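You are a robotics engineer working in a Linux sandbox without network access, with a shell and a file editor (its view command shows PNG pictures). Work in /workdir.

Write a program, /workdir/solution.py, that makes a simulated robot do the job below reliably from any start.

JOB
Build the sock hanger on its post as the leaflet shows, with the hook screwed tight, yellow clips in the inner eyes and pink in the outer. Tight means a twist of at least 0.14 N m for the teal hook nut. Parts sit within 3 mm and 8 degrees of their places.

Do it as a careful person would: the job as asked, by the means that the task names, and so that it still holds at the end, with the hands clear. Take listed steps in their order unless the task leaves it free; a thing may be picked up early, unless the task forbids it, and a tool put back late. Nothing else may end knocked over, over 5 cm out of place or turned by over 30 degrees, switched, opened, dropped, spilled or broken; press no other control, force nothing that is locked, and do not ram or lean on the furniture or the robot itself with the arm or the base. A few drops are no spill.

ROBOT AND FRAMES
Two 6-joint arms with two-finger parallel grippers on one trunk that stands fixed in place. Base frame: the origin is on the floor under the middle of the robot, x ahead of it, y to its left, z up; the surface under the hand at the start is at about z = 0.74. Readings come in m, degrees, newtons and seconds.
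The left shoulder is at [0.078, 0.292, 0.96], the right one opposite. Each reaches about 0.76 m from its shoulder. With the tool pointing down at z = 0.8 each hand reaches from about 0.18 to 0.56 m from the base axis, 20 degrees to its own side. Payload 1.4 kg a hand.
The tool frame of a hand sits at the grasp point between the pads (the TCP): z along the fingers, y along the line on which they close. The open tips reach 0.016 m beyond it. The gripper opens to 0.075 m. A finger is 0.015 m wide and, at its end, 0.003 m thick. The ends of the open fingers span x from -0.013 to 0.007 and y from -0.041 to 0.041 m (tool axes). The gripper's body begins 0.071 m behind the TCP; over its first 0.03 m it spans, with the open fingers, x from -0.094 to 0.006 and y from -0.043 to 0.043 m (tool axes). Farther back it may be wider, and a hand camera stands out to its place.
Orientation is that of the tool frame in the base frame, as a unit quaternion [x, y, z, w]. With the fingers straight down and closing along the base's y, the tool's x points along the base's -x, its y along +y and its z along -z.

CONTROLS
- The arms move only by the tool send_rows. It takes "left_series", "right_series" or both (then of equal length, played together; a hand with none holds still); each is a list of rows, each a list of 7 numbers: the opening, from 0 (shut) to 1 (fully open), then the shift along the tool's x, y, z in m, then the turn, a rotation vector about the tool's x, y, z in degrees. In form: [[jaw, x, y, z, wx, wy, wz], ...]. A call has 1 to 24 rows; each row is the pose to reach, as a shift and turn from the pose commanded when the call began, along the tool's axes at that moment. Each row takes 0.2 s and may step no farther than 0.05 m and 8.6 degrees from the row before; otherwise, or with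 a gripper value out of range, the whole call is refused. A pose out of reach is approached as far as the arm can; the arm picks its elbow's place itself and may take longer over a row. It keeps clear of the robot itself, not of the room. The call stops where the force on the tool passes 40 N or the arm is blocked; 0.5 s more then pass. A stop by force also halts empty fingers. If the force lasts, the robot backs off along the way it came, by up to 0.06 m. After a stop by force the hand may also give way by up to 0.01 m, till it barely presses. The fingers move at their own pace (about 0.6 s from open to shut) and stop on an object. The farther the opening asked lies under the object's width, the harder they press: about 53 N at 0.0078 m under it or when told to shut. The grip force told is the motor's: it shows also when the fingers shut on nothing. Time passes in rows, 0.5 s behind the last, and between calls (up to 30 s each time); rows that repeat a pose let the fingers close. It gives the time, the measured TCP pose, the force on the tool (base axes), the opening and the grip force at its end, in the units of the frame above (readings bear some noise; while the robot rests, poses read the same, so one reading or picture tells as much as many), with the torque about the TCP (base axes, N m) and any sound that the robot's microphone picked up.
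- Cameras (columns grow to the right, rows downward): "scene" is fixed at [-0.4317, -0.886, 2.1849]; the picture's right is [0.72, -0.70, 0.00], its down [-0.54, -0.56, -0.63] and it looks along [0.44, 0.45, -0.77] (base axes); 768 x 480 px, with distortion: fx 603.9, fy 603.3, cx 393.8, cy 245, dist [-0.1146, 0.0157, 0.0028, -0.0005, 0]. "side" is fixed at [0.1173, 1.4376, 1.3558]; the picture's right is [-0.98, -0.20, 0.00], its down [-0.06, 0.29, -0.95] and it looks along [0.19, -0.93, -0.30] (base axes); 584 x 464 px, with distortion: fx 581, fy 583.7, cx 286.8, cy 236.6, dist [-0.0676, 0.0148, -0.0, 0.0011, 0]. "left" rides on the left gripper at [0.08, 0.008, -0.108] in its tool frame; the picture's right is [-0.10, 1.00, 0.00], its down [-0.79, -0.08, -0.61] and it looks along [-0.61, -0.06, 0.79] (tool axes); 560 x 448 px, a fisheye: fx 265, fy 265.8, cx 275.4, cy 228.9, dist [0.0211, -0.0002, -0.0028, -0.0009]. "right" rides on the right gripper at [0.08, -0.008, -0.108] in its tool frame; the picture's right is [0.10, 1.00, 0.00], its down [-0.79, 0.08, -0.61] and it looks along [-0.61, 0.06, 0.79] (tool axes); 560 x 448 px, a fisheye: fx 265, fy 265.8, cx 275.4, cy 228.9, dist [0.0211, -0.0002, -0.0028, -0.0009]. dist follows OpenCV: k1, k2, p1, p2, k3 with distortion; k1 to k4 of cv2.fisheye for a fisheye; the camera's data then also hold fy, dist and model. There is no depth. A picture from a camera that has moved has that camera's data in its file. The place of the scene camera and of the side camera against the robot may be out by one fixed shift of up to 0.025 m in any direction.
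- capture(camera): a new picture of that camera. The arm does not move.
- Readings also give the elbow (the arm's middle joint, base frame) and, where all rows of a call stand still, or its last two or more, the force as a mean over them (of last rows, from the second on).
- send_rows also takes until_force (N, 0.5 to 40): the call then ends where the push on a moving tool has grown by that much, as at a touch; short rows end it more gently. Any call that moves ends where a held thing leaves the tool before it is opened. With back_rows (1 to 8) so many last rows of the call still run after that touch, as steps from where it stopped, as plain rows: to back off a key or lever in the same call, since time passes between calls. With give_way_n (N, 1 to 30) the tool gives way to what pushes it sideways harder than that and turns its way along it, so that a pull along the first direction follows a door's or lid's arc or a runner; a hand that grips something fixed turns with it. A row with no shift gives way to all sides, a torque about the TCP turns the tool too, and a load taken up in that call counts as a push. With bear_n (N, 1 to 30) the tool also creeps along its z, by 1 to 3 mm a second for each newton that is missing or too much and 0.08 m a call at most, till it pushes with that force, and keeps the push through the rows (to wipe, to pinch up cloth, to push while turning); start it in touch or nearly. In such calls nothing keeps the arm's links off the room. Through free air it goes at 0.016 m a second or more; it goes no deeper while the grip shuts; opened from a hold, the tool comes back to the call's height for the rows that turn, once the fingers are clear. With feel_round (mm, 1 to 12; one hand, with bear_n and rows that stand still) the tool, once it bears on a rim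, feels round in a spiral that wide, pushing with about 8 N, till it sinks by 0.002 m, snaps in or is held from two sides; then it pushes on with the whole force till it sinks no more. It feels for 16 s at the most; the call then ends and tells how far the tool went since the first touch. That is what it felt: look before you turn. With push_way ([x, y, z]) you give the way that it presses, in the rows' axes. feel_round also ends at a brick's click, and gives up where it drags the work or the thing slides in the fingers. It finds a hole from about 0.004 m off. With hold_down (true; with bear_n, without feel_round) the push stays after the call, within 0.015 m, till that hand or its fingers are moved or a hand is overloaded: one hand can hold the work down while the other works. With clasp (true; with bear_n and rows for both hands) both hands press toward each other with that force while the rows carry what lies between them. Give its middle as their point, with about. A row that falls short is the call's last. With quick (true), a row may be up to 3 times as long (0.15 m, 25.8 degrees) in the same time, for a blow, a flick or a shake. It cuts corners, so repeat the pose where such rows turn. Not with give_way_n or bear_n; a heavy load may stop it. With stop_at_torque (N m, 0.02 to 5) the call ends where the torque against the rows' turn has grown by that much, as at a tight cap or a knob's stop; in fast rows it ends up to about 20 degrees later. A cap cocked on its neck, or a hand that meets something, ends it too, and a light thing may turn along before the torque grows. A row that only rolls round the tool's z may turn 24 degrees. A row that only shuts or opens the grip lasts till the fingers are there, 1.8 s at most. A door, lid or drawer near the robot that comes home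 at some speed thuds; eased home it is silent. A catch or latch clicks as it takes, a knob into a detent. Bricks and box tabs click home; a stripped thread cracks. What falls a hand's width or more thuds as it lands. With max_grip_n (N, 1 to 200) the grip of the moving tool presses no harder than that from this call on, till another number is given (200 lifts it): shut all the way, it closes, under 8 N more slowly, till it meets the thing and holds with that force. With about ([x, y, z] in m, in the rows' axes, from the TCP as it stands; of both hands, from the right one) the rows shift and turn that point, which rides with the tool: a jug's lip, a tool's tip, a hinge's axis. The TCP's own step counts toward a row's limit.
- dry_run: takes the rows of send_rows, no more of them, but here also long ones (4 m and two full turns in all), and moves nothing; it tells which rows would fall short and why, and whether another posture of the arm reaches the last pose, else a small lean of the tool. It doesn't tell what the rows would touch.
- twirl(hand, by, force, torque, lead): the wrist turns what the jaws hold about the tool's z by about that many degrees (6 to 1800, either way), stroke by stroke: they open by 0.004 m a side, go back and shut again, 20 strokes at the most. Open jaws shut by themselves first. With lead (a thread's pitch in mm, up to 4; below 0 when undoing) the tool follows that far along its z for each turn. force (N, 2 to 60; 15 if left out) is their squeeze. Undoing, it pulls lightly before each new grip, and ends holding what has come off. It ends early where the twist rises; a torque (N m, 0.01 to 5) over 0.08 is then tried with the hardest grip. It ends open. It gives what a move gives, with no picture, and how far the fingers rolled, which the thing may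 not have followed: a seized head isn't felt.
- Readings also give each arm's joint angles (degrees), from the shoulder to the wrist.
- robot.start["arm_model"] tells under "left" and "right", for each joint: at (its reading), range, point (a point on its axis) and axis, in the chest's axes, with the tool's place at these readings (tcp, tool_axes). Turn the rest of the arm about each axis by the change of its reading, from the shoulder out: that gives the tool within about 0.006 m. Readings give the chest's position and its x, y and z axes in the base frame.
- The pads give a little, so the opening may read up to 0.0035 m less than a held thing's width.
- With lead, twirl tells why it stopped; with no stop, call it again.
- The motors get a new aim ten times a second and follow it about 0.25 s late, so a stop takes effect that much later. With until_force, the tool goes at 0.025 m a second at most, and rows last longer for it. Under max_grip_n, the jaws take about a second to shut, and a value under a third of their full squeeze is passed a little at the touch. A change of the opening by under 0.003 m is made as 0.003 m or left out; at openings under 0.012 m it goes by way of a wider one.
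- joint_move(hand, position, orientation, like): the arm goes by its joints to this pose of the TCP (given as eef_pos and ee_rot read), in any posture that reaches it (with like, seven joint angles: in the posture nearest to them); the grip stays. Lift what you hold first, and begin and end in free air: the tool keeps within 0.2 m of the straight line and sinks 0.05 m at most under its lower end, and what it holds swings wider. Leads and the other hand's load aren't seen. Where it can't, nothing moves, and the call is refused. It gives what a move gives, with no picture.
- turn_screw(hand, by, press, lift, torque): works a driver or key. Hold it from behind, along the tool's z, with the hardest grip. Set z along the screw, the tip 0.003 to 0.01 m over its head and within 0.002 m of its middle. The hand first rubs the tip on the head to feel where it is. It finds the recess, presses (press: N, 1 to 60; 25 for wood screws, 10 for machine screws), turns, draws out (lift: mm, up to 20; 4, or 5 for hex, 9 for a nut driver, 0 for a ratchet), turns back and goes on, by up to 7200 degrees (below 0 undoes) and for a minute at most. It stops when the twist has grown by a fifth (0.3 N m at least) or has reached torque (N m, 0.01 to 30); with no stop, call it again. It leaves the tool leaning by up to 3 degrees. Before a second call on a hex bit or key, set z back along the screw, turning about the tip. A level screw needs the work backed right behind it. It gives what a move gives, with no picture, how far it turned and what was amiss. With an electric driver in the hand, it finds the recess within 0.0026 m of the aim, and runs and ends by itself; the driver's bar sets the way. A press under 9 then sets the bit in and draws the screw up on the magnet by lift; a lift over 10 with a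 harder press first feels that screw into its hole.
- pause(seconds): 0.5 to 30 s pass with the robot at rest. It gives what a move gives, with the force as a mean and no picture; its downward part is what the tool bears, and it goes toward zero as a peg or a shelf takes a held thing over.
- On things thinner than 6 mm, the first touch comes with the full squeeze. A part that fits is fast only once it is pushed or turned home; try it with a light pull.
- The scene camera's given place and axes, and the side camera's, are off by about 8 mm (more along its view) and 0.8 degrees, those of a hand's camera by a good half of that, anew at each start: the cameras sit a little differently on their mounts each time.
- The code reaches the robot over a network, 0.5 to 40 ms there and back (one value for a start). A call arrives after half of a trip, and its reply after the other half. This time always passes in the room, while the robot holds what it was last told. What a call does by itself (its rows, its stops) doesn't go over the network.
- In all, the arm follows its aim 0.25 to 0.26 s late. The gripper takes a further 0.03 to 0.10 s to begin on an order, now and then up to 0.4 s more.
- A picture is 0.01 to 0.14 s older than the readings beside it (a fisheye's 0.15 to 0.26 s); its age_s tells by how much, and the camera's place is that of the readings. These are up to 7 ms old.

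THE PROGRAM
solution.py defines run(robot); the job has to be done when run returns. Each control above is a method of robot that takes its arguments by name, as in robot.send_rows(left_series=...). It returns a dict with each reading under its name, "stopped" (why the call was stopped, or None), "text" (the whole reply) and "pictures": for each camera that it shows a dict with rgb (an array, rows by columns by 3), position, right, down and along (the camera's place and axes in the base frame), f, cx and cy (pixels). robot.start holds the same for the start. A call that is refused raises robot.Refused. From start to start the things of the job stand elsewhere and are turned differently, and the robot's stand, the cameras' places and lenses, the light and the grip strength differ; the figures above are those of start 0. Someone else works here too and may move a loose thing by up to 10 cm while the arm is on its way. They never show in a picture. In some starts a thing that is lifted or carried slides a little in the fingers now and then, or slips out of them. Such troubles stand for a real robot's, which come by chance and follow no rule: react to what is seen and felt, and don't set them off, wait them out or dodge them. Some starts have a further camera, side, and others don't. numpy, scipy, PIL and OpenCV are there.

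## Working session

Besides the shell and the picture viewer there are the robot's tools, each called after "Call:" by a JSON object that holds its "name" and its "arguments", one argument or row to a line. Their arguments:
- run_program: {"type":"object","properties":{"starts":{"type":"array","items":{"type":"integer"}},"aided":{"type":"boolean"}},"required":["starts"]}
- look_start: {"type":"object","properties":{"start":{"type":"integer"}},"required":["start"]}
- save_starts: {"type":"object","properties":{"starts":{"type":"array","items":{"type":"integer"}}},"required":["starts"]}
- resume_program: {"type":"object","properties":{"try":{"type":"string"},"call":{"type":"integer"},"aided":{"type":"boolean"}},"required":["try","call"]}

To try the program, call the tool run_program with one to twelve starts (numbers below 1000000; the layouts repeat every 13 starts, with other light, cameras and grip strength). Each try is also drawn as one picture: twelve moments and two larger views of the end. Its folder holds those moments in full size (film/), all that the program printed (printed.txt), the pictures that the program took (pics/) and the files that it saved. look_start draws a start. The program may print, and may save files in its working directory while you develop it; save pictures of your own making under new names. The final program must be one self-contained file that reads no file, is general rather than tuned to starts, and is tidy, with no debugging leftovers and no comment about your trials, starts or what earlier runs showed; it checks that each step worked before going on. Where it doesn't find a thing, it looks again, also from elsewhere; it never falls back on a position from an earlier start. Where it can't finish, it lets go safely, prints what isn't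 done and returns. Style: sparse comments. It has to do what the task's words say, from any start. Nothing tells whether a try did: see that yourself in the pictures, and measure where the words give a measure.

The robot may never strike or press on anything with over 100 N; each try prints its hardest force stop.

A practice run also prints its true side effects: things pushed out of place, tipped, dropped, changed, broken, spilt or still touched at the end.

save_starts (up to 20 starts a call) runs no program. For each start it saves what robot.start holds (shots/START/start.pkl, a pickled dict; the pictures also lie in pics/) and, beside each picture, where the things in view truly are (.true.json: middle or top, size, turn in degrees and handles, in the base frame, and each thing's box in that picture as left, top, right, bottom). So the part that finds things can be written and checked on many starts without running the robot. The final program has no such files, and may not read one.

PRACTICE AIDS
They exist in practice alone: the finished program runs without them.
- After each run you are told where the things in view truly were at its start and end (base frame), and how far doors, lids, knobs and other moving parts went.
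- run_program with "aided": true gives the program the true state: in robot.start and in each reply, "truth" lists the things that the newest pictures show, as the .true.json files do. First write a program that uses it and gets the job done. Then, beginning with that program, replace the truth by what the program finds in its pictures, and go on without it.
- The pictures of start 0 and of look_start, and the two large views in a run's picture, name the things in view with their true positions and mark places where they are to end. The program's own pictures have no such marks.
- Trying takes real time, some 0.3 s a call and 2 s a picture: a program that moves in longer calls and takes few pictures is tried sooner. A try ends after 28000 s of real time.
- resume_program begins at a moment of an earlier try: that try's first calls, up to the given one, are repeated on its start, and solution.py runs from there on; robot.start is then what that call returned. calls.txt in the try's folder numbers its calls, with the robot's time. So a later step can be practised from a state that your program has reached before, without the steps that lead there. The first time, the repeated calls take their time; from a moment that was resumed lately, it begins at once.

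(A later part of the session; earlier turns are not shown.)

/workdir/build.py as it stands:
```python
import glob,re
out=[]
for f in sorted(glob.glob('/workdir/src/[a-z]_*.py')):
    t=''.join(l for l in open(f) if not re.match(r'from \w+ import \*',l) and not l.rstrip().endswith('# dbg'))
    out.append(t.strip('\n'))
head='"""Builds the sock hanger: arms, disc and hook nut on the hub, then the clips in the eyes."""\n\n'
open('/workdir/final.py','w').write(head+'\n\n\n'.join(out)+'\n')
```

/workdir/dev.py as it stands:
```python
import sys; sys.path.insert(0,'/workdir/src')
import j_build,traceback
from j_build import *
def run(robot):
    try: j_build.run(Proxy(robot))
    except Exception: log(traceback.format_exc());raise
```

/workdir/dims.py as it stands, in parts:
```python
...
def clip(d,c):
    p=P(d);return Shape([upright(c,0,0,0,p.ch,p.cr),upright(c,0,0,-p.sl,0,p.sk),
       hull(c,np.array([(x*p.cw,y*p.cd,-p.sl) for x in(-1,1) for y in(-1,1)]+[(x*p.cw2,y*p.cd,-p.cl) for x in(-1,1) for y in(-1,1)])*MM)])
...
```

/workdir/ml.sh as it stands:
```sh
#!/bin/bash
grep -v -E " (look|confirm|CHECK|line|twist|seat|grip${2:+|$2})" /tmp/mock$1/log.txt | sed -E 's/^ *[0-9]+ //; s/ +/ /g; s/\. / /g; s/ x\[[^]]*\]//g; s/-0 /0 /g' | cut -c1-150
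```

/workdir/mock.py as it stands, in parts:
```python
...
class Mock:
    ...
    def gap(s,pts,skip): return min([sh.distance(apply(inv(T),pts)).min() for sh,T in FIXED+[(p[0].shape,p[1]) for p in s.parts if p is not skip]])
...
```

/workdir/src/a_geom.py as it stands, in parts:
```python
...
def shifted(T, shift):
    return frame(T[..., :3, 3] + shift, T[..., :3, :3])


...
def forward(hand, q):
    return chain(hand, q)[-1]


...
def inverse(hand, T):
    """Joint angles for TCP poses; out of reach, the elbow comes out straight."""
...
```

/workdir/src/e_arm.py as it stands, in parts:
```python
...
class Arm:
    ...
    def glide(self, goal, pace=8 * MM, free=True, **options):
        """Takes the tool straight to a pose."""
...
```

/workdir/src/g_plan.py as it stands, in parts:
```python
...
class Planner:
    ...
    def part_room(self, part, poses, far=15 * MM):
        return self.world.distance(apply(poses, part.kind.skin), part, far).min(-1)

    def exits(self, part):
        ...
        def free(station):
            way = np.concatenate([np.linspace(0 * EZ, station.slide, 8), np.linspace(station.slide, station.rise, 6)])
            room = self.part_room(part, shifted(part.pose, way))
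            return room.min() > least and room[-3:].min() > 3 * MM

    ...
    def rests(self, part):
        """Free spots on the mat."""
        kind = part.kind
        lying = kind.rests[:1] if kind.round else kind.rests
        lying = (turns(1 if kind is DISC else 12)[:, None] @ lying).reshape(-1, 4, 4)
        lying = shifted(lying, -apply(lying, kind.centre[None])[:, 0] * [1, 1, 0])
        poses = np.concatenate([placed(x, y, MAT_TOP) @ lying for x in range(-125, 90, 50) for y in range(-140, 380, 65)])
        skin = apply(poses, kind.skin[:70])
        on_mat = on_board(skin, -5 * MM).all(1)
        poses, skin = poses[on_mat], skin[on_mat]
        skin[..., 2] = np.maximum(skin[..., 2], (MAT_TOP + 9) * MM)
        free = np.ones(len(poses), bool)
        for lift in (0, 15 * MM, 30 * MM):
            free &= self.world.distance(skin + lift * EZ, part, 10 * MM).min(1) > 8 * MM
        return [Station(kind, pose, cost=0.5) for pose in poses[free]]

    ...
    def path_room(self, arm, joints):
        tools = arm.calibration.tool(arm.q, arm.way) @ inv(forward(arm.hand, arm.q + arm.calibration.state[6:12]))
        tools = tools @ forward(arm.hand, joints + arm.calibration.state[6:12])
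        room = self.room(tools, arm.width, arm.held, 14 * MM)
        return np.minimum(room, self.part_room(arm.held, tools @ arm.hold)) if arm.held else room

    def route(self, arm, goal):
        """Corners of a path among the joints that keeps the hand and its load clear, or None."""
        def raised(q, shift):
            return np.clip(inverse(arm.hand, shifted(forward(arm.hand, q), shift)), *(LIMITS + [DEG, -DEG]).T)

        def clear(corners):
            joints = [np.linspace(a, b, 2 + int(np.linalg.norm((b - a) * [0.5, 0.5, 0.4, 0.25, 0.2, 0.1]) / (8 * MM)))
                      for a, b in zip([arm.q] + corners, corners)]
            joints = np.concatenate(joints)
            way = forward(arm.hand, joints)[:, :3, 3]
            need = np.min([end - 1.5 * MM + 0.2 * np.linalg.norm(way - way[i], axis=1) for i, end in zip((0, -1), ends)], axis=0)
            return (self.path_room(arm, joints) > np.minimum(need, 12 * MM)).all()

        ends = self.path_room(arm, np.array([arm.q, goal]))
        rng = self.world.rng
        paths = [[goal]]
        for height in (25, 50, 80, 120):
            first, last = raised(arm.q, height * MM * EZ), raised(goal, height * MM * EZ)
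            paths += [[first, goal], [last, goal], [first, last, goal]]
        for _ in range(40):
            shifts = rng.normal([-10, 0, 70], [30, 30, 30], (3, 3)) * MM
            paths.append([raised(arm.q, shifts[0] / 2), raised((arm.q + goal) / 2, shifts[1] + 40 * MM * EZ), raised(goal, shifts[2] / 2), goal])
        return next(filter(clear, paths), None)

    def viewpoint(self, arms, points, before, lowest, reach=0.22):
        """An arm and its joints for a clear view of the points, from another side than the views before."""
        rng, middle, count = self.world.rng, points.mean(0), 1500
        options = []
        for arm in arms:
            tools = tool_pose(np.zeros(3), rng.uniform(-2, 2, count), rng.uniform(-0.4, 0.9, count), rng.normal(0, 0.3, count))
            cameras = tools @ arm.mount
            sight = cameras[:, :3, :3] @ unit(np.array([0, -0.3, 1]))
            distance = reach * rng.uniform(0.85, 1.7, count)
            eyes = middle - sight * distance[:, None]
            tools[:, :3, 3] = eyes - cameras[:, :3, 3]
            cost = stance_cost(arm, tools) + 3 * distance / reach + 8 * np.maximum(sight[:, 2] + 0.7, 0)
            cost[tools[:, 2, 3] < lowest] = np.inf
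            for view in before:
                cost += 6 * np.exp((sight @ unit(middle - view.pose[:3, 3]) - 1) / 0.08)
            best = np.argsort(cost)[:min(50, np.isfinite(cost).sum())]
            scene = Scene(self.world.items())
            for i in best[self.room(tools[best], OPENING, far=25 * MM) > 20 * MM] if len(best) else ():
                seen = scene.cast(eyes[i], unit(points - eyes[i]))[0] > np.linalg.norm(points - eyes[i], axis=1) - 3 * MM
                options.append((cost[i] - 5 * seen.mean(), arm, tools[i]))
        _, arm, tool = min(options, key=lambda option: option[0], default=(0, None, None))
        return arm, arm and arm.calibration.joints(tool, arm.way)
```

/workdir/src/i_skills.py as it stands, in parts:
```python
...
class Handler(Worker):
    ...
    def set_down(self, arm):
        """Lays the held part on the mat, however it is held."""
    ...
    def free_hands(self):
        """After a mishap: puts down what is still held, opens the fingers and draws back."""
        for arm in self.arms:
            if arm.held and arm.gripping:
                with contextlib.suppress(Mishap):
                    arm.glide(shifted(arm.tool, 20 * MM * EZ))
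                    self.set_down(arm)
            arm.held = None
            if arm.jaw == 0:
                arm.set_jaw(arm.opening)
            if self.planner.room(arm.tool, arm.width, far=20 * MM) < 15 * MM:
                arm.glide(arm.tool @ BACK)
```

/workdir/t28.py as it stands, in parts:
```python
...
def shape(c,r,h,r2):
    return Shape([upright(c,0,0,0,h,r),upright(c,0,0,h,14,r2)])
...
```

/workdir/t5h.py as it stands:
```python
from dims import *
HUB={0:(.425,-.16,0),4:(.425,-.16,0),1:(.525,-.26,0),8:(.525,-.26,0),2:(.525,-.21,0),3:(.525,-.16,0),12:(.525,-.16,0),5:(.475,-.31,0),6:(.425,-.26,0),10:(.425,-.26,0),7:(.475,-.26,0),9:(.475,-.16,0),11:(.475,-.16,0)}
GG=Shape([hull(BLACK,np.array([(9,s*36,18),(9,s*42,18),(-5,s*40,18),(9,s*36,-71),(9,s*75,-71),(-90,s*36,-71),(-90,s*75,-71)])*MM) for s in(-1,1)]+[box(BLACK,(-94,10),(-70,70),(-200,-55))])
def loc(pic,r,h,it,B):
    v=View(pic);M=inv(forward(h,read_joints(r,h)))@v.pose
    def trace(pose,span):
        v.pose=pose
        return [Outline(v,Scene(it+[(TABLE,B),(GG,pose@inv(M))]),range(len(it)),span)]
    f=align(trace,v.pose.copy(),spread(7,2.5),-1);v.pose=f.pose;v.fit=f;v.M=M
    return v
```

```bash
cd /workdir && cat mock.py; ./ml.sh 3 FOUND | tail -50; echo ======; ./ml.sh 7 FOUND | tail -60; cat /tmp/a.txt /tmp/b.txt
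```

```text
"""Own crude stand-in for the robot: kinematics with errors, flat rendering, attach/drop. For catching code errors only."""
import sys,os,pickle,time,runpy;sys.path.insert(0,'/workdir/src')
from f_world import *
from t5h import HUB as HUBS
class Refused(Exception): pass
def kinds(): return {k.name:k for k in [ARM,DISC,NUT]+CLIPS}
def nominal():
    P=[['hanger arm',frame(np.array([-135,199+57*k,759])*MM)] for k in range(4)]+[['clamp disc',frame(np.array([65,235,757])*MM)],['hook nut',frame([.05,.39,.749])@spin(EZ,1.)@NUT.rests[0]]]
    return P+[[CLIPS[(i+k)%2].name,frame(np.array([x,y,DECK])*MM)@spin(EZ,math.pi/2)] for i,x in enumerate(RACKS) for k,y in enumerate(RACK_HOLES)]
class Mock:
    Refused=Refused
    def __init__(s,n,parts=None):
        s.rng=r=np.random.default_rng(n);st=pickle.load(open(f'/workdir/shots/{n%13}/start.pkl','rb'));s.pic0=st['pictures'];s.B=frame(HUBS[n%13]);s.t=0;s.calls=0
        f=f'/workdir/layouts/{n%13}.pkl';K=kinds()
        s.parts=[[K[a],T] for a,T in (parts or (pickle.load(open(f,'rb')) if os.path.exists(f) else nominal()))]
        s.q={h:read_joints(st,h) for h in HANDS};s.cmd={h:forward(h,s.q[h]) for h in HANDS};s.w={h:.075 for h in HANDS};s.held={h:None for h in HANDS}
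        s.off={h:r.normal(0,2*DEG,6)*[.5,.5,1,1,1,1] for h in HANDS};s.M0={h:inv(s.cmd[h])@View(st['pictures'][h]).pose for h in HANDS}
        s.M={h:nudged(s.M0[h],r.multivariate_normal(np.zeros(6),spread(3,.25))) for h in HANDS};s.worst=0;s.turned=0;s.twist=0
        s.start=s.reply();s.start['pictures']={h:s.shot(h) for h in HANDS}
    def tool(s,h): return inv(s.B)@forward(h,s.q[h]+s.off[h])
    def reply(s,stopped=None):
        d=dict(t=s.t,stopped=stopped,text='')
        for h in HANDS:
            q=s.q[h]*([-1,1,1,1,-1,-1] if h=='left' else 1)+[0,0,0,0,math.pi/2,0];T=forward(h,s.q[h])
            d.update({h+'_joint angles':np.insert(q/DEG,2,0).round(1),h+'_eef_pos':T[:3,3].round(4),h+'_width':s.w[h],h+'_contact_force':[0,0,0],h+'_mean force':[0,0,0],h+'_torque':[0,0,s.twist],h+'_grip_force':50*(s.held[h] is not None)})
        return d
    def shot(s,h):
        p=dict(s.pic0[h]);v=View(p);v.mount=s.M[h];v.width=s.w[h];v.pose=s.tool(h)@v.mount
        d,c,_=v.render(FIXED+[(k.shape,T) for k,T in s.parts],STEP)
        p['rgb']=np.clip(cv2.GaussianBlur(PAINT[c]*(d>0)[...,None],(0,0),.6*STEP)+s.rng.normal(0,1.5,c.shape+(3,)),0,255).astype(np.uint8)
        C=forward(h,s.q[h])@s.M0[h];p.update(position=C[:3,3],right=C[:3,0],down=C[:3,1],along=C[:3,2]);return p
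    def capture(s,camera): s.calls+=1;return dict(pictures={camera:s.shot(camera)})
    def joint_move(s,hand,position,orientation,like): s.calls+=1;s.cmd[hand]=frame(position,Rotation.from_quat(orientation).as_matrix());return s.reply()
    def pause(s,seconds): s.t+=seconds;return s.reply()
    def gap(s,pts,skip): return min([sh.distance(apply(inv(T),pts)).min() for sh,T in FIXED+[(p[0].shape,p[1]) for p in s.parts if p is not skip]])
    def jaws(s,h,w):
        T=s.tool(h)
        if s.held[h] is not None and w>s.w[h]+.002:
            p=s.held[h][0];s.held[h]=None
            for T in ([placed(0,0,841.4-min(s.turned/360,4.5)*1.42,math.atan2(p[1][1,0],p[1][0,0]))] if p[0] is NUT else [frame(Q[:3,3],along(EZ,p[1][:3,0])) for Q in np.concatenate([p[0].stows,PLACES[p[0]]])] if p[0].round else []):
                if np.linalg.norm((T-p[1])[:3,3])<.005 and p[1][2,2]>.97: p[1]=T;s.w[h]=w;return
            for _ in range(400):
                if s.gap(apply(shifted(p[1],-.0005*EZ),p[0].skin),p)<-.0004: break
                p[1]=shifted(p[1],-.0005*EZ)
        if s.held[h] is None:
            for p in s.parts:
                e=apply(inv(T)@p[1],p[0].shape.edges[:,0]);e=e[(e[:,2]<.016)&(e[:,2]>-.05)&(e[:,0]<.007)&(e[:,0]>-.020+e[:,2])&(abs(e[:,1])<s.w[h]/2+.001)]
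                if len(e) and np.ptp(e[:,1])>w:
                    p[1]=shifted(p[1],-T[:3,1]*(e[:,1].max()+e[:,1].min())/2);s.held[h]=(p,inv(T)@p[1]);w=np.ptp(e[:,1]);break
            s.w[h]=w
    def scatter(s,p):
        for _ in range(500):
            T=frame(np.r_[p[1][:2,3]+s.rng.uniform(-.08,.08,2),.749])@spin(EZ,s.rng.uniform(0,7))@p[0].rests[1 if p[0] is NUT else 0];sk=apply(T,p[0].skin)
            if on_board(sk,0).all() and s.gap(sk+.002*EZ,p)>.001: p[1]=T;return
    def send_rows(s,left_series=None,right_series=None,**kw):
        h,rows=('left',left_series) if left_series else ('right',right_series);s.calls+=1
        if not 0<len(rows)<=24: raise Refused('rows')
        T0=last=s.cmd[h];stopped=None
        for r in rows:
            T=T0@frame(r[1:4],rot(np.radians(r[4:])));g=gap(T,last);last=T
            if np.linalg.norm(g[:3])>.05 or np.linalg.norm(g[3:])>8.6*DEG: raise Refused('step')
        if TROUBLE and s.held[h] is not None and s.tool(h)[2,3]>.85 and len(rows)>8 and not(s.held[h][0][0] is NUT and s.w[h]<.01):
            u=s.rng.random()
            if u<.06: print('MOCK slide');s.held[h]=(s.held[h][0],nudged(s.held[h][1],np.r_[s.rng.normal(0,.002),0,.003,0,s.rng.normal(0,.15),0]))
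            elif u<.1:
                p=s.held[h][0];s.held[h]=None;s.w[h]=0;s.scatter(p);print('MOCK drop',p[0].name,(p[1][:3,3]/MM).round());return s.reply('left the tool')
        if TROUBLE and s.held[h] is None and s.t>110 and s.rng.random()<.02:
            c=[p for p in s.parts if np.hypot(*p[1][:2,3])>.15 and .05<np.linalg.norm((p[1]-s.tool(h))[:3,3])<.2]
            if c: s.scatter(c[0]);print('MOCK moved',c[0][0].name,(c[0][1][:3,3]/MM).round())
        for r in rows:
            T=T0@frame(r[1:4],rot(np.radians(r[4:])));c=inverse(h,T);s.t+=.2
            if slack(c)<-2.5*DEG: print('MOCK limit',h,(c/DEG).round())
            q0=s.q[h];lag=FRICTION_LAG+s.rng.normal(0,.06*DEG,6);s.q[h]=np.clip(q0,c-lag,c+lag);s.cmd[h]=T;s.jaws(h,r[0]*.075)
            tool=s.tool(h);p=s.held[h] and s.held[h][0]
            if p:
                N=tool@s.held[h][1]
                if p[0] is NUT and s.w[h]<.01 and np.hypot(*N[:2,3])<.005 and N[2,3]<.844: s.turned-=gap(N,p[1])[5]/DEG;s.twist=.07+max(0,s.turned-1620)*.008
                p[1]=N
            pts=np.concatenate([apply(F,sh.edges[::3,0]) for sh,F in gripper_items(tool,s.w[h])[:2]]+([apply(p[1],p[0].skin)] if p else []))
            d=s.gap(pts,p)
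            if d<-.0012 and not(p and (p[0] is NUT and np.hypot(*p[1][:2,3])<.005 or p[0] in CLIPS and p[1][2,2]>.97 and apart(p[0],p[0].stows,frame(np.r_[p[1][:2,3],.817])).min()<.003)): print('MOCK hit %.1f'%(d/MM),h,(tool[:3,3]/MM).round(),p and p[0].name);s.worst=min(s.worst,d)
        s.t+=.5;return s.reply(stopped)
STEP=1;TROUBLE=int(os.environ.get('TROUBLE',0))
if __name__=='__main__':
    D='/tmp/mock'+sys.argv[1];os.system('rm -rf '+D);os.makedirs(D);os.chdir(D);t=time.time();m=Mock(int(sys.argv[1]))
    runpy.run_path(sys.argv[2] if len(sys.argv)>2 else '/workdir/solution.py')['run'](m)
    print('mock: sim %.0f s, %d calls, real %.0f s'%(m.t,m.calls,time.time()-t))
c8 t7 board [np.float64(0.4), np.float64(0.28), np.float64(0.8)] 539
c16 t16 board [np.float64(0.88)] 631
c35 t55 STEP yellow clip [ -62.4 -183.1 759.2] z[0.53 0.84 0.13] right at [ -57 -174 769.] tilt 13 head 58 c9.1 [ -95 -205 817.] z[0 0 1.]
c46 t71 MISHAP no clear way for the hand
c62 t98 STEP yellow clip [ -61.4 -183.5 760.8] z[0.53 0.84 0.13] right at [ -56 -174 771.] tilt 12 head 58 c12.2 [ -95 -205 817.] z[0 0 1.]
c74 t110 MISHAP no clear way for the hand
c91 t139 STEP yellow clip [ -61.7 -183.7 761 ] z[0.53 0.84 0.13] right at [ -56 -174 771.] tilt 13 head 58 c15.2 [ -95 -205 817.] z[0 0 1.]
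c103 t151 MISHAP no clear way for the hand
c118 t176 STEP yellow clip [ -61.3 -183.6 761 ] z[0.53 0.84 0.13] right at [ -58 -174 772.] tilt 15 head 56 c17.0 [-125 -128.8 759.2] z[0 0.99 0.1 ]
c129 t190 MISHAP no clear way for the hand
c145 t221 STEP yellow clip [ -61.2 -183.6 760.7] z[0.52 0.84 0.13] right at [ -55 -174 771.] tilt 12 head 58 c18.2 [ -95 -205 817.] z[0 0 1.]
c157 t234 MISHAP no clear way for the hand
c165 t248 STEP yellow clip [ -60.7 -183.5 810.6] z[0.53 0.84 0.14] right at [ -57 -173 821.] tilt 19 head 56 c9.8 [ -95 -205 817.] z[0 0 1.]
c188 t273 STEP pink clip [ 32.8 -203.8 759.9] z[-0.21 -0.97 0.12] right at [ 42 -160 766.] tilt 4 head 83 c3.5 None
c210 t303 STEP pink clip [-146.9 63.3 758.9] z[-0.29 -0.96 0.03] right at [-148 59 769.] tilt 2 head 73 c16.0 [-125 -63.8 759.2] z[0 0.99 0.1 ]
c219 t310 MISHAP the pink clip did not go in
c232 t329 STEP pink clip [-137.6 -22.5 759.1] z[-0.54 -0.83 0.14] right at [-140 -27 770.] tilt 2 head 57 c15.7 [-125 -63.8 759.2] z[0 0.99 0.1 ]
c249 t349 STEP pink clip [-125.4 -63.7 757.7] z[0.01 0.99 0.13] right at [-125 -53 768.] tilt 13 head 89 c9.2 [ 15 -205 817.] z[0 0 1.]
c273 t379 STEP pink clip [ -64.9 -342.8 758.1] z[0.24 0.96 0.13] right at [ -61 -332 770.] tilt 21 head -96 c7.4 None
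c295 t410 STEP pink clip [ 20.3 113.1 761.3] z[-0.57 -0.81 0.14] right at [ 14 105 772.] tilt 32 head 55 c16.4 [-130.6 -65.3 759.2] z[-0.5 0.86 0.1 ]
c314 t432 STEP pink clip [-130.3 -65 757.8] z[-0.49 0.87 0.09] right at [-136 -55 768.] tilt 15 head 119 c9.3 [ -95 -367 817.] z[0 0 1.]
c337 t462 STEP hanger arm [-134.7 256.2 759.6] z[ 0 0 1.] right at [-108 256 771.] tilt 20 head 0 c6.0 [ 14.2 14.2 817 ] z[0 0 1.]
c360 t486 STEP hanger arm [-134.8 199.4 759.7] z[ 0 -0.02 1 ] right at [-108 199 771.] tilt 20 head 0 c6.0 [ 14.2 -14.2 817 ] z[0 0 1.]
c380 t505 STEP hanger arm [-134.7 369.9 759.4] z[0 0 1.] left at [-55 370 771.] tilt 10 head 0 c13.4 [-135 199 759.] z[0 0 1.]
c397 t526 STEP hanger arm [-135.3 199.7 756.8] z[ 0 0 1.] right at [-107 200 769.] tilt 10 head 0 c7.2 [-14.2 14.2 817 ] z[0 0 1.]
c420 t558 STEP hanger arm [-134.6 313.1 759.6] z[0.01 0.01 1 ] left at [-108 313 777.] tilt 20 head 0 c17.5 [-155.2 107.1 749 ] z[0 0 1.]
c440 t585 STEP hanger arm [-154.9 107.3 747.4] z[0.01 0 1 ] right at [-142 85 765.] tilt 1 head 122 c2.7 None
c463 t624 STEP hanger arm [-134.5 -109.4 749.6] z[-0.01 0.01 1 ] right at [-136 -84 767.] tilt 1 head -87 c7.7 [-14.2 -14.2 817 ] z[0 0 1.]
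c489 t654 STEP clamp disc [ 64.9 235.1 756.7] z[ 0 0 1.] right at [ 60 232 772.] tilt 40 head 31 c8.6 [ 0 0 827.] z[0 0 1.]
c515 t685 STEP hook nut [136.2 351.1 765.5] z[-0.81 -0.56 -0.17] left at [126 344 770.] tilt 40 head 35 c15.9 [-113.8 -28.2 765.5] z[-0.49 0.85 -0.21]
c535 t713 STEP hook nut [-113.6 -28.1 763.9] z[-0.49 0.85 -0.21] right at [-122 -14 769.] tilt 32 head 120 c7.9 [ 0 0 841.4] z[0 0 1.]
c571 t769 screw right 13.392497753751096 20.0
c683 t961 STEP yellow clip [ -95 -204.9 816.9] z[ 0.01 -0.01 1 ] right at [ -94 -207 834.] tilt 1 head -60 c8.8 [-52.8 -53.1 825.6] z[0 0 1.]
======
c8 t8 board [np.float64(0.85)] 717
c16 t17 board [np.float64(0.89)] 594
c39 t67 STEP hanger arm [-135 370.1 759 ] z[0 0 1.] right at [-108 370 771.] tilt 20 head 0 c6.1 [ 14.2 14.2 817 ] z[0 0 1.]
c59 t92 STEP hanger arm [-135 313 759.] z[0 0 1.] right at [-108 313 771.] tilt 20 head 0 c6.1 [ 14.2 -14.2 817 ] z[0 0 1.]
c79 t113 STEP hanger arm [-135 198.9 759.1] z[0 0 1.] right at [-53 199 771.] tilt 10 head 0 c7.5 [-14.2 14.2 817 ] z[0 0 1.]
c101 t137 STEP hanger arm [-135 255.9 759.2] z[ 0 0 1.] left at [-104 256 777.] tilt 0 head 0 c16.7 [-75 310.2 749 ] z[0 0 1.]
c119 t163 STEP hanger arm [-76 310.4 746.9] z[0 0 1.] right at [-76 284 765.] tilt 0 head 90 c2.6 None
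c138 t195 STEP hanger arm [-51.2 144.6 748.4] z[ 0.01 -0.03 1 ] right at [-57 168 767.] tilt 2 head -77 c7.7 [-14.2 -14.2 817 ] z[0 0 1.]
c165 t228 STEP clamp disc [ 65 235 757.] z[0 0 1.] right at [ 64 234 774.] tilt 20 head 34 c7.6 [ 0 0 827.] z[0 0 1.]
c191 t257 STEP hook nut [ 50 390 749.2] z[0 0 1.] right at [ 49 389 822.] tilt 40 head 57 c6.1 [ 0 0 841.4] z[0 0 1.]
c215 t284 screw right 13.392497753751096 20.0
c327 t473 STEP yellow clip [ -95 -205 817.2] z[0 0 1.] right at [ -95 -207 834.] tilt 0 head -89 c8.6 [-53.3 -53 825.3] z[ 0 0 1.]
c352 t507 STEP yellow clip [ -95 -312.9 817.1] z[0 0 1.] right at [ -93 -312 834.] tilt 0 head 30 c8.6 [-52.7 53 825.7] z[0 0 1.]
c384 t541 STEP yellow clip [ 14.9 -259 817 ] z[0 0 1.] right at [ 14 -260 834.] tilt 0 head -135 c9.1 [ 51.5 -53 824.6] z[ 0.01 0 1 ]
c412 t571 STEP yellow clip [ 15 -366.9 817.1] z[0 0 1.] right at [ 7 -371 829.] tilt 70 head 29 c11.0 [ 53.1 52 826 ] z[0 0 1.]
c446 t617 STEP pink clip [ -95 -258.9 817.2] z[0 0 1.] right at [ -96 -260 834.] tilt 0 head -133 c8.6 [-95.9 -95.4 825.1] z[0 0 1.]
c452 t629 MISHAP the pink clip is not where it was
c468 t659 STEP pink clip [ -95 -366.9 817.1] z[0 0 1.] right at [ -94 -365 834.] tilt 0 head 62 c8.7 [-95.7 -95.5 825.3] z[0 0 1.]
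c488 t680 STEP pink clip [ 15 -205.1 817 ] z[0 0 1.] right at [ 14 -207 834.] tilt 0 head -119 c8.8 [-95.1 95.4 825.8] z[0 0 1.]
c508 t703 STEP pink clip [-141.9 -228.4 759.2] z[-0.89 0.44 0.11] right at [-152 -224 769.] tilt 34 head -26 c16.7 [-130.6 -0.3 759.2] z[-0.5 0.86 0.1
c518 t714 MISHAP no clear way for the hand
c533 t739 STEP pink clip [-142.2 -228 758.9] z[-0.89 0.44 0.11] right at [-152 -223 769.] tilt 34 head -26 c19.8 [-130.6 -0.3 759.2] z[-0.5 0.86 0.1 ]
c543 t750 MISHAP no clear way for the hand
c558 t774 STEP pink clip [-142.5 -227.9 759.3] z[-0.89 0.44 0.1 ] right at [-152 -223 769.] tilt 34 head -26 c22.7 [-130.6 -0.3 759.2] z[-0.5 0.86 0.1
c567 t782 MISHAP no clear way for the hand
c581 t801 STEP pink clip [-142.2 -228 759.3] z[-0.89 0.44 0.1 ] right at [-152 -223 769.] tilt 34 head -26 c25.7 [-130.6 -0.3 759.2] z[-0.5 0.86 0.1 ]
c590 t809 MISHAP no clear way for the hand
c604 t833 STEP pink clip [-142.8 -227.1 759.1] z[-0.89 0.44 0.11] right at [-153 -222 769.] tilt 34 head -26 c28.8 [-130.6 -0.3 759.2] z[-0.5 0.86 0.1
c613 t841 MISHAP no clear way for the hand
c628 t865 STEP pink clip [-143.2 -226.3 759.3] z[-0.89 0.44 0.11] right at [-153 -222 770.] tilt 34 head -26 c31.7 [-130.6 -0.3 759.2] z[-0.5 0.86 0.1
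```

```bash
cd /workdir && pkill -f mock.py; python3 - <<'E'
import re
p='src/g_plan.py';s=open(p).read()
a=s.index('    def route(self');b=s.index('    def viewpoint(')
s=s[:a]+'''    def route(self, arm, goal):
        """Corners of a path among the joints that keeps the hand and its load clear, or None."""
        rng, ends = self.world.rng, np.array([arm.q, goal])
        rooms, spots = self.path_room(arm, ends), forward(arm.hand, ends)[:, :3, 3]

        def moved(q, shift):
            return np.clip(inverse(arm.hand, shifted(forward(arm.hand, q), np.asarray(shift) * MM)), *(LIMITS + [DEG, -DEG]).T)

        def clear(corners):
            joints = np.concatenate([np.linspace(a, b, 2 + int(np.linalg.norm((b - a) * [0.5, 0.5, 0.4, 0.25, 0.2, 0.1]) / (8 * MM)))
                                     for a, b in zip(corners, corners[1:])])
            gone = np.linalg.norm(forward(arm.hand, joints)[:, None, :3, 3] - spots, axis=-1)
            need = np.minimum((rooms - 1.5 * MM + gone * margin / 60).min(1), margin * MM)
            return all((self.path_room(arm, joints[i::3]) > need[i::3]).all() for i in range(min(3, len(joints))))

        def climbs(q):
            ways = [[q, moved(q, height * EZ)] for height in (25, 50, 80, 120)]
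            for aside in rng.normal([0, 0, 10], [35, 35, 10], (tries, 3)):
                ways.append([q, moved(q, aside), moved(q, aside + rng.normal([-10, 0, 100], 25))])
            return [[q]] + list(itertools.islice(filter(clear, ways), 7))

        for margin, tries in ((12, 0), (12, 40), (5, 100)):
            if clear(ends):
                return [goal]
            paths = [first + last[::-1] for first, last in itertools.product(climbs(arm.q), climbs(goal))]
            for path in sorted(paths, key=lambda path: np.linalg.norm(np.diff(path, axis=0), axis=1).sum()):
                if clear(path):
                    return path[1:]
        return None

    def lowered(self, arm):
        """The tool's pose straight below, where the hand or its load is about to touch."""
        tools = shifted(arm.tool, np.outer(np.arange(0, -200, -2) * MM, EZ))
        room = np.minimum(self.room(tools, arm.opening, arm.held), self.part_room(arm.held, tools @ arm.hold))
        return tools[np.argmax(room < min(room[0] - 0.5 * MM, MM))]

'''+s[b:]
s=s.replace('''            way = np.concatenate([np.linspace(0 * EZ, station.slide, 8), np.linspace(station.slide, station.rise, 6)])
            room = self.part_room(part, shifted(part.pose, way))
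            return room.min() > least and room[-3:].min() > 3 * MM''','''            way = np.concatenate([np.linspace(0 * EZ, station.slide, 8), np.linspace(station.slide, station.slide + 84 * MM * EZ, 13)])
            room = self.part_room(part, shifted(part.pose, way))
            return room.min() > least and room[-10:].min() > 3 * MM''')
s=s.replace("for lift in (0, 15 * MM, 30 * MM):\n            free","for lift in np.arange(0, 76, 15) * MM:\n            free")
open(p,'w').write(s)
p='src/i_skills.py';s=open(p).read()
s=s.replace('''                    self.set_down(arm)
            arm.held = None
''','''                    self.set_down(arm)
            if arm.held and arm.gripping:
                arm.glide(self.planner.lowered(arm), pace=5 * MM, free=False)
            arm.held = None
''')
open(p,'w').write(s)
p='mock.py';s=open(p).read()
s=s.replace('''            for _ in range(400):
                if s.gap(''','''            p[1]=shifted(p[1],.003*EZ)
            for _ in range(400):
                if s.gap(''').replace("p[0].skin),p)<-.0004: break","p[0].shape.edges[:,0]),p)<-.0001: break")
open(p,'w').write(s)
E
grep -n "skin),p)\|edges\[:,0\]),p)" mock.py; cat t30.py; ls /tmp/mock3/cp /tmp/mock7/cp
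```

```text
44:                if s.gap(apply(shifted(p[1],-.0005*EZ),p[0].shape.edges[:,0]),p)<-.0001: break
from t20 import *
def job(W,P,part,goals,tag=''):
    for i in range(5):
        t=time.time();s=P.first_step(part,goals);odd=s is None
        if odd: s=P.odd_step(part)
        if s is None: print('  ',part.kind.name,'NONE',show(part.pose),'%.1fs'%(time.time()-t));return False
        a=s.arm;a.held,a.hold,a.width=part,s.hold,s.width
        if odd:
            sk=gap(s.tool@s.hold,part.pose)[5]/DEG;T=P.landing(a,s.opening);T=None if T is None else T@s.hold
        else: T=P.best_pose(a,s.target,s.opening)
        a.held=None
        if T is None: print('no best pose');return False
        q=a.calibration.rough_joints(s.tool)/DEG
        print('  ',part.kind.name[:6],a.hand[0],'c%.1f'%s.cost,'w%.0f/%.0f'%(s.width/MM,s.opening/MM),desc(s.tool),'el%.0f'%q[2],('ODD sk%.0f %s'%(sk,(s.way_out[1]/U).round())) if odd else 'slide' if len(s.way_out)>1 else '','->',desc(T@inv(s.hold)),'GOAL' if s.target in goals else 'up%.1f'%T[2,2],'%.0fs'%(time.time()-t))
        part.pose=T
        if s.target in goals: return True
if __name__=='__main__':
  for n in map(int,sys.argv[2:]):
    W,P=real(n);print('layout',n)
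    if 'c' in sys.argv[1]:
      for p in W.parts:
        if p.kind in CLIPS and apart(p.kind,p.kind.stows,p.pose).min()>.008: job(W,P,p,P.stows(p))
    if 'n' in sys.argv[1]:
      for k in KINDS[:2]:
        for p,T in zip([p for p in W.parts if p.kind is k],PLACES[k]): p.pose=T
      p=[p for p in W.parts if p.kind is NUT][0];job(W,P,p,[Station(NUT,PLACES[NUT][0],any_turn=True)])
/tmp/mock3/cp:
118.pkl
145.pkl
165.pkl
188.pkl
210.pkl
232.pkl
249.pkl
273.pkl
295.pkl
314.pkl
337.pkl
35.pkl
360.pkl
380.pkl
397.pkl
420.pkl
440.pkl
463.pkl
483.pkl
509.pkl
535.pkl
561.pkl
62.pkl
676.pkl
707.pkl
728.pkl
91.pkl

/tmp/mock7/cp:
101.pkl
119.pkl
138.pkl
159.pkl
186.pkl
210.pkl
320.pkl
352.pkl
384.pkl
39.pkl
412.pkl
436.pkl
468.pkl
488.pkl
508.pkl
533.pkl
558.pkl
581.pkl
59.pkl
604.pkl
628.pkl
653.pkl
678.pkl
79.pkl
```

```bash
cd /workdir && (timeout 240 python3 mock.py 3 /workdir/dev.py > /tmp/a.txt 2>&1 &) ; python3 build.py && wc final.py && python3 -m pyflakes final.py 2>/dev/null | head; (timeout 240 python3 mock.py 0 /workdir/final.py > /tmp/b.txt 2>&1 &); sleep 243; ./ml.sh 3 FOUND; cat /tmp/a.txt /tmp/b.txt
```

```text
  2061  12636 103291 final.py
c8 t7 board [np.float64(0.4), np.float64(0.28), np.float64(0.8)] 539
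c16 t16 board [np.float64(0.88)] 631
c35 t53 STEP yellow clip [ -62.5 -183.2 759.3] z[0.53 0.84 0.13] right at [ -57 -174 770.] tilt 12 head 58 c9.9 [ -95 -205 817.] z[0 0 1.]
c61 t88 STEP pink clip [ 32.9 -203.7 759.8] z[-0.22 -0.97 0.14] right at [ 44 -156 765.] tilt 0 head 87 c4.6 None
c72 t103 MISHAP the pink clip was not caught
c82 t120 STEP pink clip [ 32.9 -203.8 761.5] z[-0.22 -0.97 0.12] right at [ 43 -158 769.] tilt 13 head 77 c26.0 [-125 -63.8 759.2] z[0 0.99 0.1 ]
c103 t147 STEP pink clip [-125.3 -64.1 760.6] z[0.01 0.99 0.11] right at [-125 -53 771.] tilt 14 head 89 c8.5 [ 15 -205 817.] z[0 0 1.]
c128 t177 STEP pink clip [ -64.9 -342.4 758.5] z[0.24 0.96 0.13] right at [ -59 -332 771.] tilt 21 head -98 c5.7 None
c149 t207 STEP pink clip [-125.3 -41.7 762.6] z[-0.58 -0.81 0.12] right at [-129 -46 774.] tilt 3 head 54 c15.6 [-125 -63.8 759.2] z[0 0.99 0.1 ]
c168 t228 STEP pink clip [-124.2 -63.9 760.9] z[0 0.99 0.1 ] right at [-124 -53 771.] tilt 14 head 90 c8.5 [ -95 -367 817.] z[0 0 1.]
c192 t259 STEP hanger arm [-134.8 199.3 759.6] z[ 0 -0.01 1 ] right at [-108 199 771.] tilt 20 head 0 c6.0 [ 14.2 14.2 817 ] z[0 0 1.]
c216 t284 STEP hanger arm [-134.8 256.2 759.4] z[0 0 1.] right at [-108 256 771.] tilt 20 head 0 c6.0 [ 14.2 -14.2 817 ] z[0 0 1.]
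c236 t304 STEP hanger arm [-134.7 369.9 759.4] z[0 0.01 1 ] left at [-55 370 771.] tilt 10 head 0 c13.4 [-135 199 759.] z[0 0 1.]
```

```bash
cd /workdir && pkill -f mock.py; cp dev.py solution.py
```

```text
(no output)
```

Call:
{"name": "run_program", "arguments": {
  "starts": [0,3,7,10],
  "aided": true
}}

```text
start 0: the program ran to its end; ended at 3138 s after 1849 calls; force stops 0; side effects: none; picture: runs/022_start0/film.png
truly, at the start (base frame, m): teal hanger arm middle [0.35, 0.21, 0.764], turned 0.0 degrees; yellow sock clip middle [0.33, -0.365, 0.794], turned -90.0 degrees; pink sock clip middle [0.33, -0.419, 0.794], turned -90.0 degrees; teal hanger arm middle [0.35, 0.153, 0.764], turned 0.0 degrees; yellow sock clip middle [0.33, -0.473, 0.794], turned -90.0 degrees; pink sock clip middle [0.33, -0.527, 0.794], turned -90.0 degrees; teal hanger arm middle [0.35, 0.096, 0.764], turned 0.0 degrees; yellow sock clip middle [0.44, -0.419, 0.794], turned -90.0 degrees; pink sock clip middle [0.44, -0.365, 0.794], turned -90.0 degrees; teal hanger arm middle [0.35, 0.039, 0.764], turned 0.0 degrees; yellow sock clip middle [0.44, -0.527, 0.794], turned -90.0 degrees; pink sock clip middle [0.44, -0.473, 0.794], turned -90.0 degrees; white clamp disc middle [0.49, 0.075, 0.761], turned -90.0 degrees; teal hook nut middle [0.466, 0.224, 0.759], turned 94.0 degrees; hanger hub middle [0.425, -0.16, 0.82], turned -90.0 degrees; brown work board middle [0.405, -0.16, 0.778], turned -90.0 degrees
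truly, at the end (base frame, m): teal hanger arm middle [0.349, -0.186, 0.822], turned -138.0 degrees; yellow sock clip middle [0.354, -0.183, 0.804], turned -172.0 degrees; pink sock clip middle [0.501, -0.23, 0.804], turned 51.0 degrees; teal hanger arm middle [0.468, -0.079, 0.822], turned 43.0 degrees; yellow sock clip middle [0.359, -0.077, 0.804], turned 57.0 degrees; pink sock clip middle [0.319, -0.033, 0.804], turned 0.0 degrees; teal hanger arm middle [0.463, -0.191, 0.822], turned -47.0 degrees; yellow sock clip middle [0.464, -0.083, 0.804], turned -81.0 degrees; pink sock clip middle [0.309, -0.223, 0.804], turned -86.0 degrees; teal hanger arm middle [0.356, -0.073, 0.822], turned 132.0 degrees; yellow sock clip middle [0.46, -0.187, 0.804], turned 56.0 degrees; pink sock clip middle [0.508, -0.042, 0.804], turned 2.0 degrees; white clamp disc middle [0.409, -0.133, 0.831], turned -160.0 degrees; teal hook nut middle [0.409, -0.133, 0.875], turned 145.0 degrees; yellow duster middle [0.42, -0.907, 0.979], its own corners [[0.413, -0.806, 0.892], [0.407, -1.0, 0.898], [0.438, -0.996, 0.898], [0.422, -0.807, 0.905]], 8% lying open
truly, parts that move: teal gift box left lid wing turns from 90 (shut) to 0 (open) degrees: 0 at the start, 0 to 0 on the way, 0 at the end; teal gift box lid turns from 90 (shut) to 0 (open) degrees: -0 at the start, -0 to -0 on the way, -0 at the end; teal gift box lid flap turns from 90 (shut) to 0 (open) degrees: 0 at the start, 0 to 0 on the way, 0 at the end
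Trying again: the hanger arm is not where it was.
Trying again: the yellow clip did not go in.
Trying again: the yellow clip did not go in.
Trying again: the yellow clip did not go in.
Trying again: the hand was held up.
Trying again: the hand was held up.
Trying again: the yellow clip was not caught.
Trying again: the hanger arm is not where it was.
Trying again: the hand was stopped: None.
Trying again: the yellow clip did not go in.
Trying again: the yellow clip did not go in.
Trying again: the yellow clip did not go in.
Trying again: no clear way for the hand.
Trying again: the yellow clip did not go in.
Trying again: the yellow clip did not go in.
Trying again: the yellow clip is askew in the fingers.
Trying again: the hand was held up.
Trying again: the hand was stopped: None.
Trying again: the pink clip did not go in.
Trying again: the pink clip is askew in the fingers.
Trying again: the pink clip is askew in the fingers.
Trying again: the pink clip is askew in the fingers.
Trying again: the hand was held up.
The sock hanger is built.

start 3: the program ran to its end; ended at 2160 s after 1170 calls; force stops 19, the hardest at 40 N; side effects: none; picture: runs/022_start3/film.png
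truly, at the start (base frame, m): teal hanger arm middle [0.45, 0.21, 0.764], turned 0.0 degrees; yellow sock clip middle [0.451, -0.363, 0.757], turned 149.0 degrees; pink sock clip middle [0.43, -0.419, 0.794], turned -90.0 degrees; teal hanger arm middle [0.45, 0.153, 0.764], turned 0.0 degrees; yellow sock clip middle [0.43, -0.473, 0.794], turned -90.0 degrees; pink sock clip middle [0.455, -0.523, 0.757], turned 167.0 degrees; teal hanger arm middle [0.45, 0.096, 0.764], turned 0.0 degrees; yellow sock clip middle [0.54, -0.419, 0.794], turned -90.0 degrees; pink sock clip middle [0.564, -0.342, 0.757], turned -15.0 degrees; teal hanger arm middle [0.45, 0.039, 0.764], turned 0.0 degrees; yellow sock clip middle [0.54, -0.527, 0.794], turned -90.0 degrees; pink sock clip middle [0.54, -0.473, 0.794], turned -90.0 degrees; white clamp disc middle [0.59, 0.075, 0.761], turned -90.0 degrees; teal hook nut middle [0.628, 0.169, 0.759], turned -55.0 degrees; hanger hub middle [0.525, -0.16, 0.82], turned -90.0 degrees; brown work board middle [0.505, -0.16, 0.778], turned -90.0 degrees
truly, at the end (base frame, m): teal hanger arm middle [0.45, -0.104, 0.754], turned 137.0 degrees; yellow sock clip middle [0.429, -0.365, 0.794], turned 41.0 degrees; pink sock clip middle [0.43, -0.419, 0.794], turned -90.0 degrees; teal hanger arm middle [0.469, -0.218, 0.822], turned -134.0 degrees; yellow sock clip middle [0.43, -0.473, 0.794], turned -90.0 degrees; pink sock clip middle [0.455, -0.523, 0.757], turned 167.0 degrees; teal hanger arm middle [0.581, -0.217, 0.822], turned -45.0 degrees; yellow sock clip middle [0.539, -0.418, 0.794], turned -89.0 degrees; pink sock clip middle [0.596, -0.378, 0.757], turned -14.0 degrees; teal hanger arm middle [0.581, -0.104, 0.822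], turned 45.0 degrees; yellow sock clip middle [0.54, -0.527, 0.794], turned -90.0 degrees; pink sock clip middle [0.54, -0.473, 0.794], turned -90.0 degrees; white clamp disc middle [0.525, -0.16, 0.831], turned -164.0 degrees; teal hook nut middle [0.628, 0.169, 0.759], turned -55.0 degrees
s now the measured one.
Trying again: the hand was stopped: stopped in row 23 (right hand): the force on the tool passed its limit at 40 N (the readings are from after the stop); the commanded pose is now the measured one.
Trying again: the hand was stopped: None.
Trying again: the hand was stopped: None.
Trying again: the hand was stopped: None.
Trying again: the hand was stopped: stopped in row 5 (right hand): the force on the tool passed its limit at 40 N (the readings are from after the stop); the commanded pose is now the measured one.
Trying again: the hand was stopped: None.
Trying again: the hand was stopped: stopped in row 18 (right hand): the force on the tool passed its limit at 40 N (the readings are from after the stop); the commanded pose is now the measured one.
Trying again: the hand was stopped: None.
Trying again: the hand was stopped: stopped in row 5 (right hand): the force on the tool passed its limit at 40 N (the readings are from after the stop); the commanded pose is now the measured one.
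Trying again: the hand was stopped: None.
Trying again: the pink clip is not where it was.
Trying again: the hand was stopped: None.
Trying again: the hand was stopped: stopped in row 11 (right hand): the force on the tool passed its limit at 40 N (the readings are from after the stop); the commanded pose is now the measured one.
Trying again: the hand was stopped: None.
Trying again: the hand was stopped: stopped in row 3 (right hand): the force on the tool passed its limit at 40 N (the readings are from after the stop); the commanded pose is now the measured one.
Trying again: the hand was stopped: None.
Trying again: the hand was stopped: None.
Trying again: the hanger arm did not go in.
Trying again: the hand was stopped: None.
Trying again: the hand was stopped: None.
Trying again: the hand was held up.
Trying again: the hand was held up.
Trying again: the clamp disc is askew in the fingers.
Trying again: the hand was stopped: None.
Trying again: the clamp disc is not where it was.
Trying again: the clamp disc is askew in the fingers.
Trying again: the clamp disc was not caught.
Trying again: the clamp disc is askew in the fingers.
Trying again: the clamp disc is not where it was.
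Trying again: the clamp disc is askew in the fingers.
Trying again: the hand was stopped: None.
Stopped: not every clamp disc could be put in its place.
Not done: 1 hook nut(s) not in place; 4 yellow clip(s) not in place; 4 pink clip(s) not in place; hook not tight.

start 7: the program ran to its end; ended at 954 s after 552 calls; force stops 0; side effects: none; picture: runs/022_start7/film.png
truly, at the start (base frame, m): teal hanger arm middle [0.4, 0.11, 0.764], turned 0.0 degrees; yellow sock clip middle [0.38, -0.465, 0.794], turned -90.0 degrees; pink sock clip middle [0.38, -0.519, 0.794], turned -90.0 degrees; teal hanger arm middle [0.4, 0.053, 0.764], turned 0.0 degrees; yellow sock clip middle [0.38, -0.573, 0.794], turned -90.0 degrees; pink sock clip middle [0.38, -0.627, 0.794], turned -90.0 degrees; teal hanger arm middle [0.4, -0.004, 0.764], turned 0.0 degrees; yellow sock clip middle [0.49, -0.519, 0.794], turned -90.0 degrees; pink sock clip middle [0.49, -0.465, 0.794], turned -90.0 degrees; teal hanger arm middle [0.4, -0.061, 0.764], turned 0.0 degrees; yellow sock clip middle [0.49, -0.627, 0.794], turned -90.0 degrees; pink sock clip middle [0.49, -0.573, 0.794], turned -90.0 degrees; white clamp disc middle [0.54, -0.025, 0.761], turned -90.0 degrees; teal hook nut middle [0.513, 0.127, 0.759], turned -33.0 degrees; hanger hub middle [0.475, -0.26, 0.82], turned -90.0 degrees; brown work board middle [0.455, -0.26, 0.778], turned -90.0 degrees
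truly, at the end (base frame, m): teal hanger arm middle [0.547, -0.173, 0.762], turned 24.0 degrees; yellow sock clip middle [0.38, -0.465, 0.794], turned -90.0 degrees; pink sock clip middle [0.38, -0.519, 0.794], turned -90.0 degrees; teal hanger arm middle [0.417, -0.205, 0.825], turned 124.0 degrees; yellow sock clip middle [0.38, -0.573, 0.794], turned -90.0 degrees; pink sock clip middle [0.38, -0.627, 0.794], turned -90.0 degrees; teal hanger arm middle [0.53, -0.316, 0.822], turned -45.0 degrees; yellow sock clip middle [0.49, -0.519, 0.794], turned -90.0 degrees; pink sock clip middle [0.49, -0.465, 0.794], turned -90.0 degrees; teal hanger arm middle [0.418, -0.317, 0.822], turned -135.0 degrees; yellow sock clip middle [0.49, -0.627, 0.794], turned -90.0 degrees; pink sock clip middle [0.49, -0.573, 0.794], turned -90.0 degrees; white clamp disc middle [0.344, -0.274, 0.753], turned 78.0 degrees; teal hook nut middle [0.513, 0.127, 0.759], turned -33.0 degrees; hanger hub middle [0.475, -0.26, 0.82], turned -91.0 degrees; brown work board middle [0.455, -0.26, 0.778], turned -90.0 degrees
Trying again: the hanger arm is not where it was.
Trying again: the hanger arm is not where it was.
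Trying again: the hanger arm is askew in the fingers.
Trying again: the clamp disc is not where it was.
Trying again: the clamp disc is askew in the fingers.
Trying again: the clamp disc is not where it was.
Trying again: the clamp disc is not where it was.
Trying again: the clamp disc is askew in the fingers.
Trying again: the clamp disc is askew in the fingers.
Trying again: the clamp disc is askew in the fingers.
Stopped: not every clamp disc could be put in its place.
Not done: 1 clamp disc(s) not in place; 1 hook nut(s) not in place; 4 yellow clip(s) not in place; 4 pink clip(s) not in place; hook not tight.

start 10: the program ran to its end; ended at 3395 s after 1829 calls; force stops 0; side effects: none; picture: runs/022_start10/film.png
truly, at the start (base frame, m): teal hanger arm middle [0.35, 0.11, 0.764], turned 0.0 degrees; yellow sock clip middle [0.33, -0.465, 0.794], turned -90.0 degrees; pink sock clip middle [0.33, -0.519, 0.794], turned -90.0 degrees; teal hanger arm middle [0.35, 0.053, 0.764], turned 0.0 degrees; yellow sock clip middle [0.33, -0.573, 0.794], turned -90.0 degrees; pink sock clip middle [0.33, -0.627, 0.794], turned -90.0 degrees; teal hanger arm middle [0.35, -0.004, 0.764], turned 0.0 degrees; yellow sock clip middle [0.44, -0.519, 0.794], turned -90.0 degrees; pink sock clip middle [0.44, -0.465, 0.794], turned -90.0 degrees; teal hanger arm middle [0.35, -0.061, 0.764], turned 0.0 degrees; yellow sock clip middle [0.44, -0.627, 0.794], turned -90.0 degrees; pink sock clip middle [0.44, -0.573, 0.794], turned -90.0 degrees; white clamp disc middle [0.49, -0.025, 0.761], turned -90.0 degrees; teal hook nut middle [0.375, 0.162, 0.754], turned -31.0 degrees; hanger hub middle [0.425, -0.26, 0.82], turned -90.0 degrees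; brown work board middle [0.405, -0.26, 0.778], turned -90.0 degrees
truly, at the end (base frame, m): teal hanger arm middle [0.38, -0.318, 0.822], turned -134.0 degrees; yellow sock clip middle [0.383, -0.209, 0.804], turned -39.0 degrees; pink sock clip middle [0.531, -0.357, 0.804], turned -60.0 degrees; teal hanger arm middle [0.379, -0.205, 0.822], turned 136.0 degrees; yellow sock clip middle [0.488, -0.314, 0.804], turned 169.0 degrees; pink sock clip middle [0.532, -0.166, 0.804], turned -70.0 degrees; teal hanger arm middle [0.493, -0.205, 0.822], turned 45.0 degrees; yellow sock clip middle [0.383, -0.314, 0.804], turned 146.0 degrees; pink sock clip middle [0.339, -0.167, 0.804], turned -99.0 degrees; teal hanger arm middle [0.492, -0.318, 0.822], turned -45.0 degrees; yellow sock clip middle [0.489, -0.208, 0.804], turned 137.0 degrees; pink sock clip middle [0.342, -0.357, 0.804], turned -61.0 degrees; white clamp disc middle [0.436, -0.261, 0.831], turned -58.0 degrees; teal hook nut middle [0.436, -0.261, 0.875], turned -26.0 degrees; hanger hub middle [0.436, -0.261, 0.82], turned -91.0 degrees; brown work board middle [0.416, -0.262, 0.778], turned -89.0 degrees
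Trying again: the hand was held up.
Trying again: the hand was held up.
Trying again: the hand was held up.
Trying again: the yellow clip is askew in the fingers.
Trying again: the yellow clip is askew in the fingers.
Trying again: the yellow clip is askew in the fingers.
Trying again: the hand was held up.
Trying again: the yellow clip is not where it was.
Trying again: the hand was held up.
Trying again: the yellow clip is askew in the fingers.
Trying again: the yellow clip is askew in the fingers.
Trying again: the yellow clip did not go in.
Trying again: the yellow clip is askew in the fingers.
Trying again: the yellow clip is askew in the fingers.
Trying again: the yellow clip is askew in the fingers.
Trying again: the yellow clip is askew in the fingers.
Trying again: the yellow clip is askew in the fingers.
Trying again: the hand was held up.
Trying again: the hand was held up.
Trying again: the yellow clip is askew in the fingers.
Trying again: the yellow clip is askew in the fingers.
The sock hanger is built.
```

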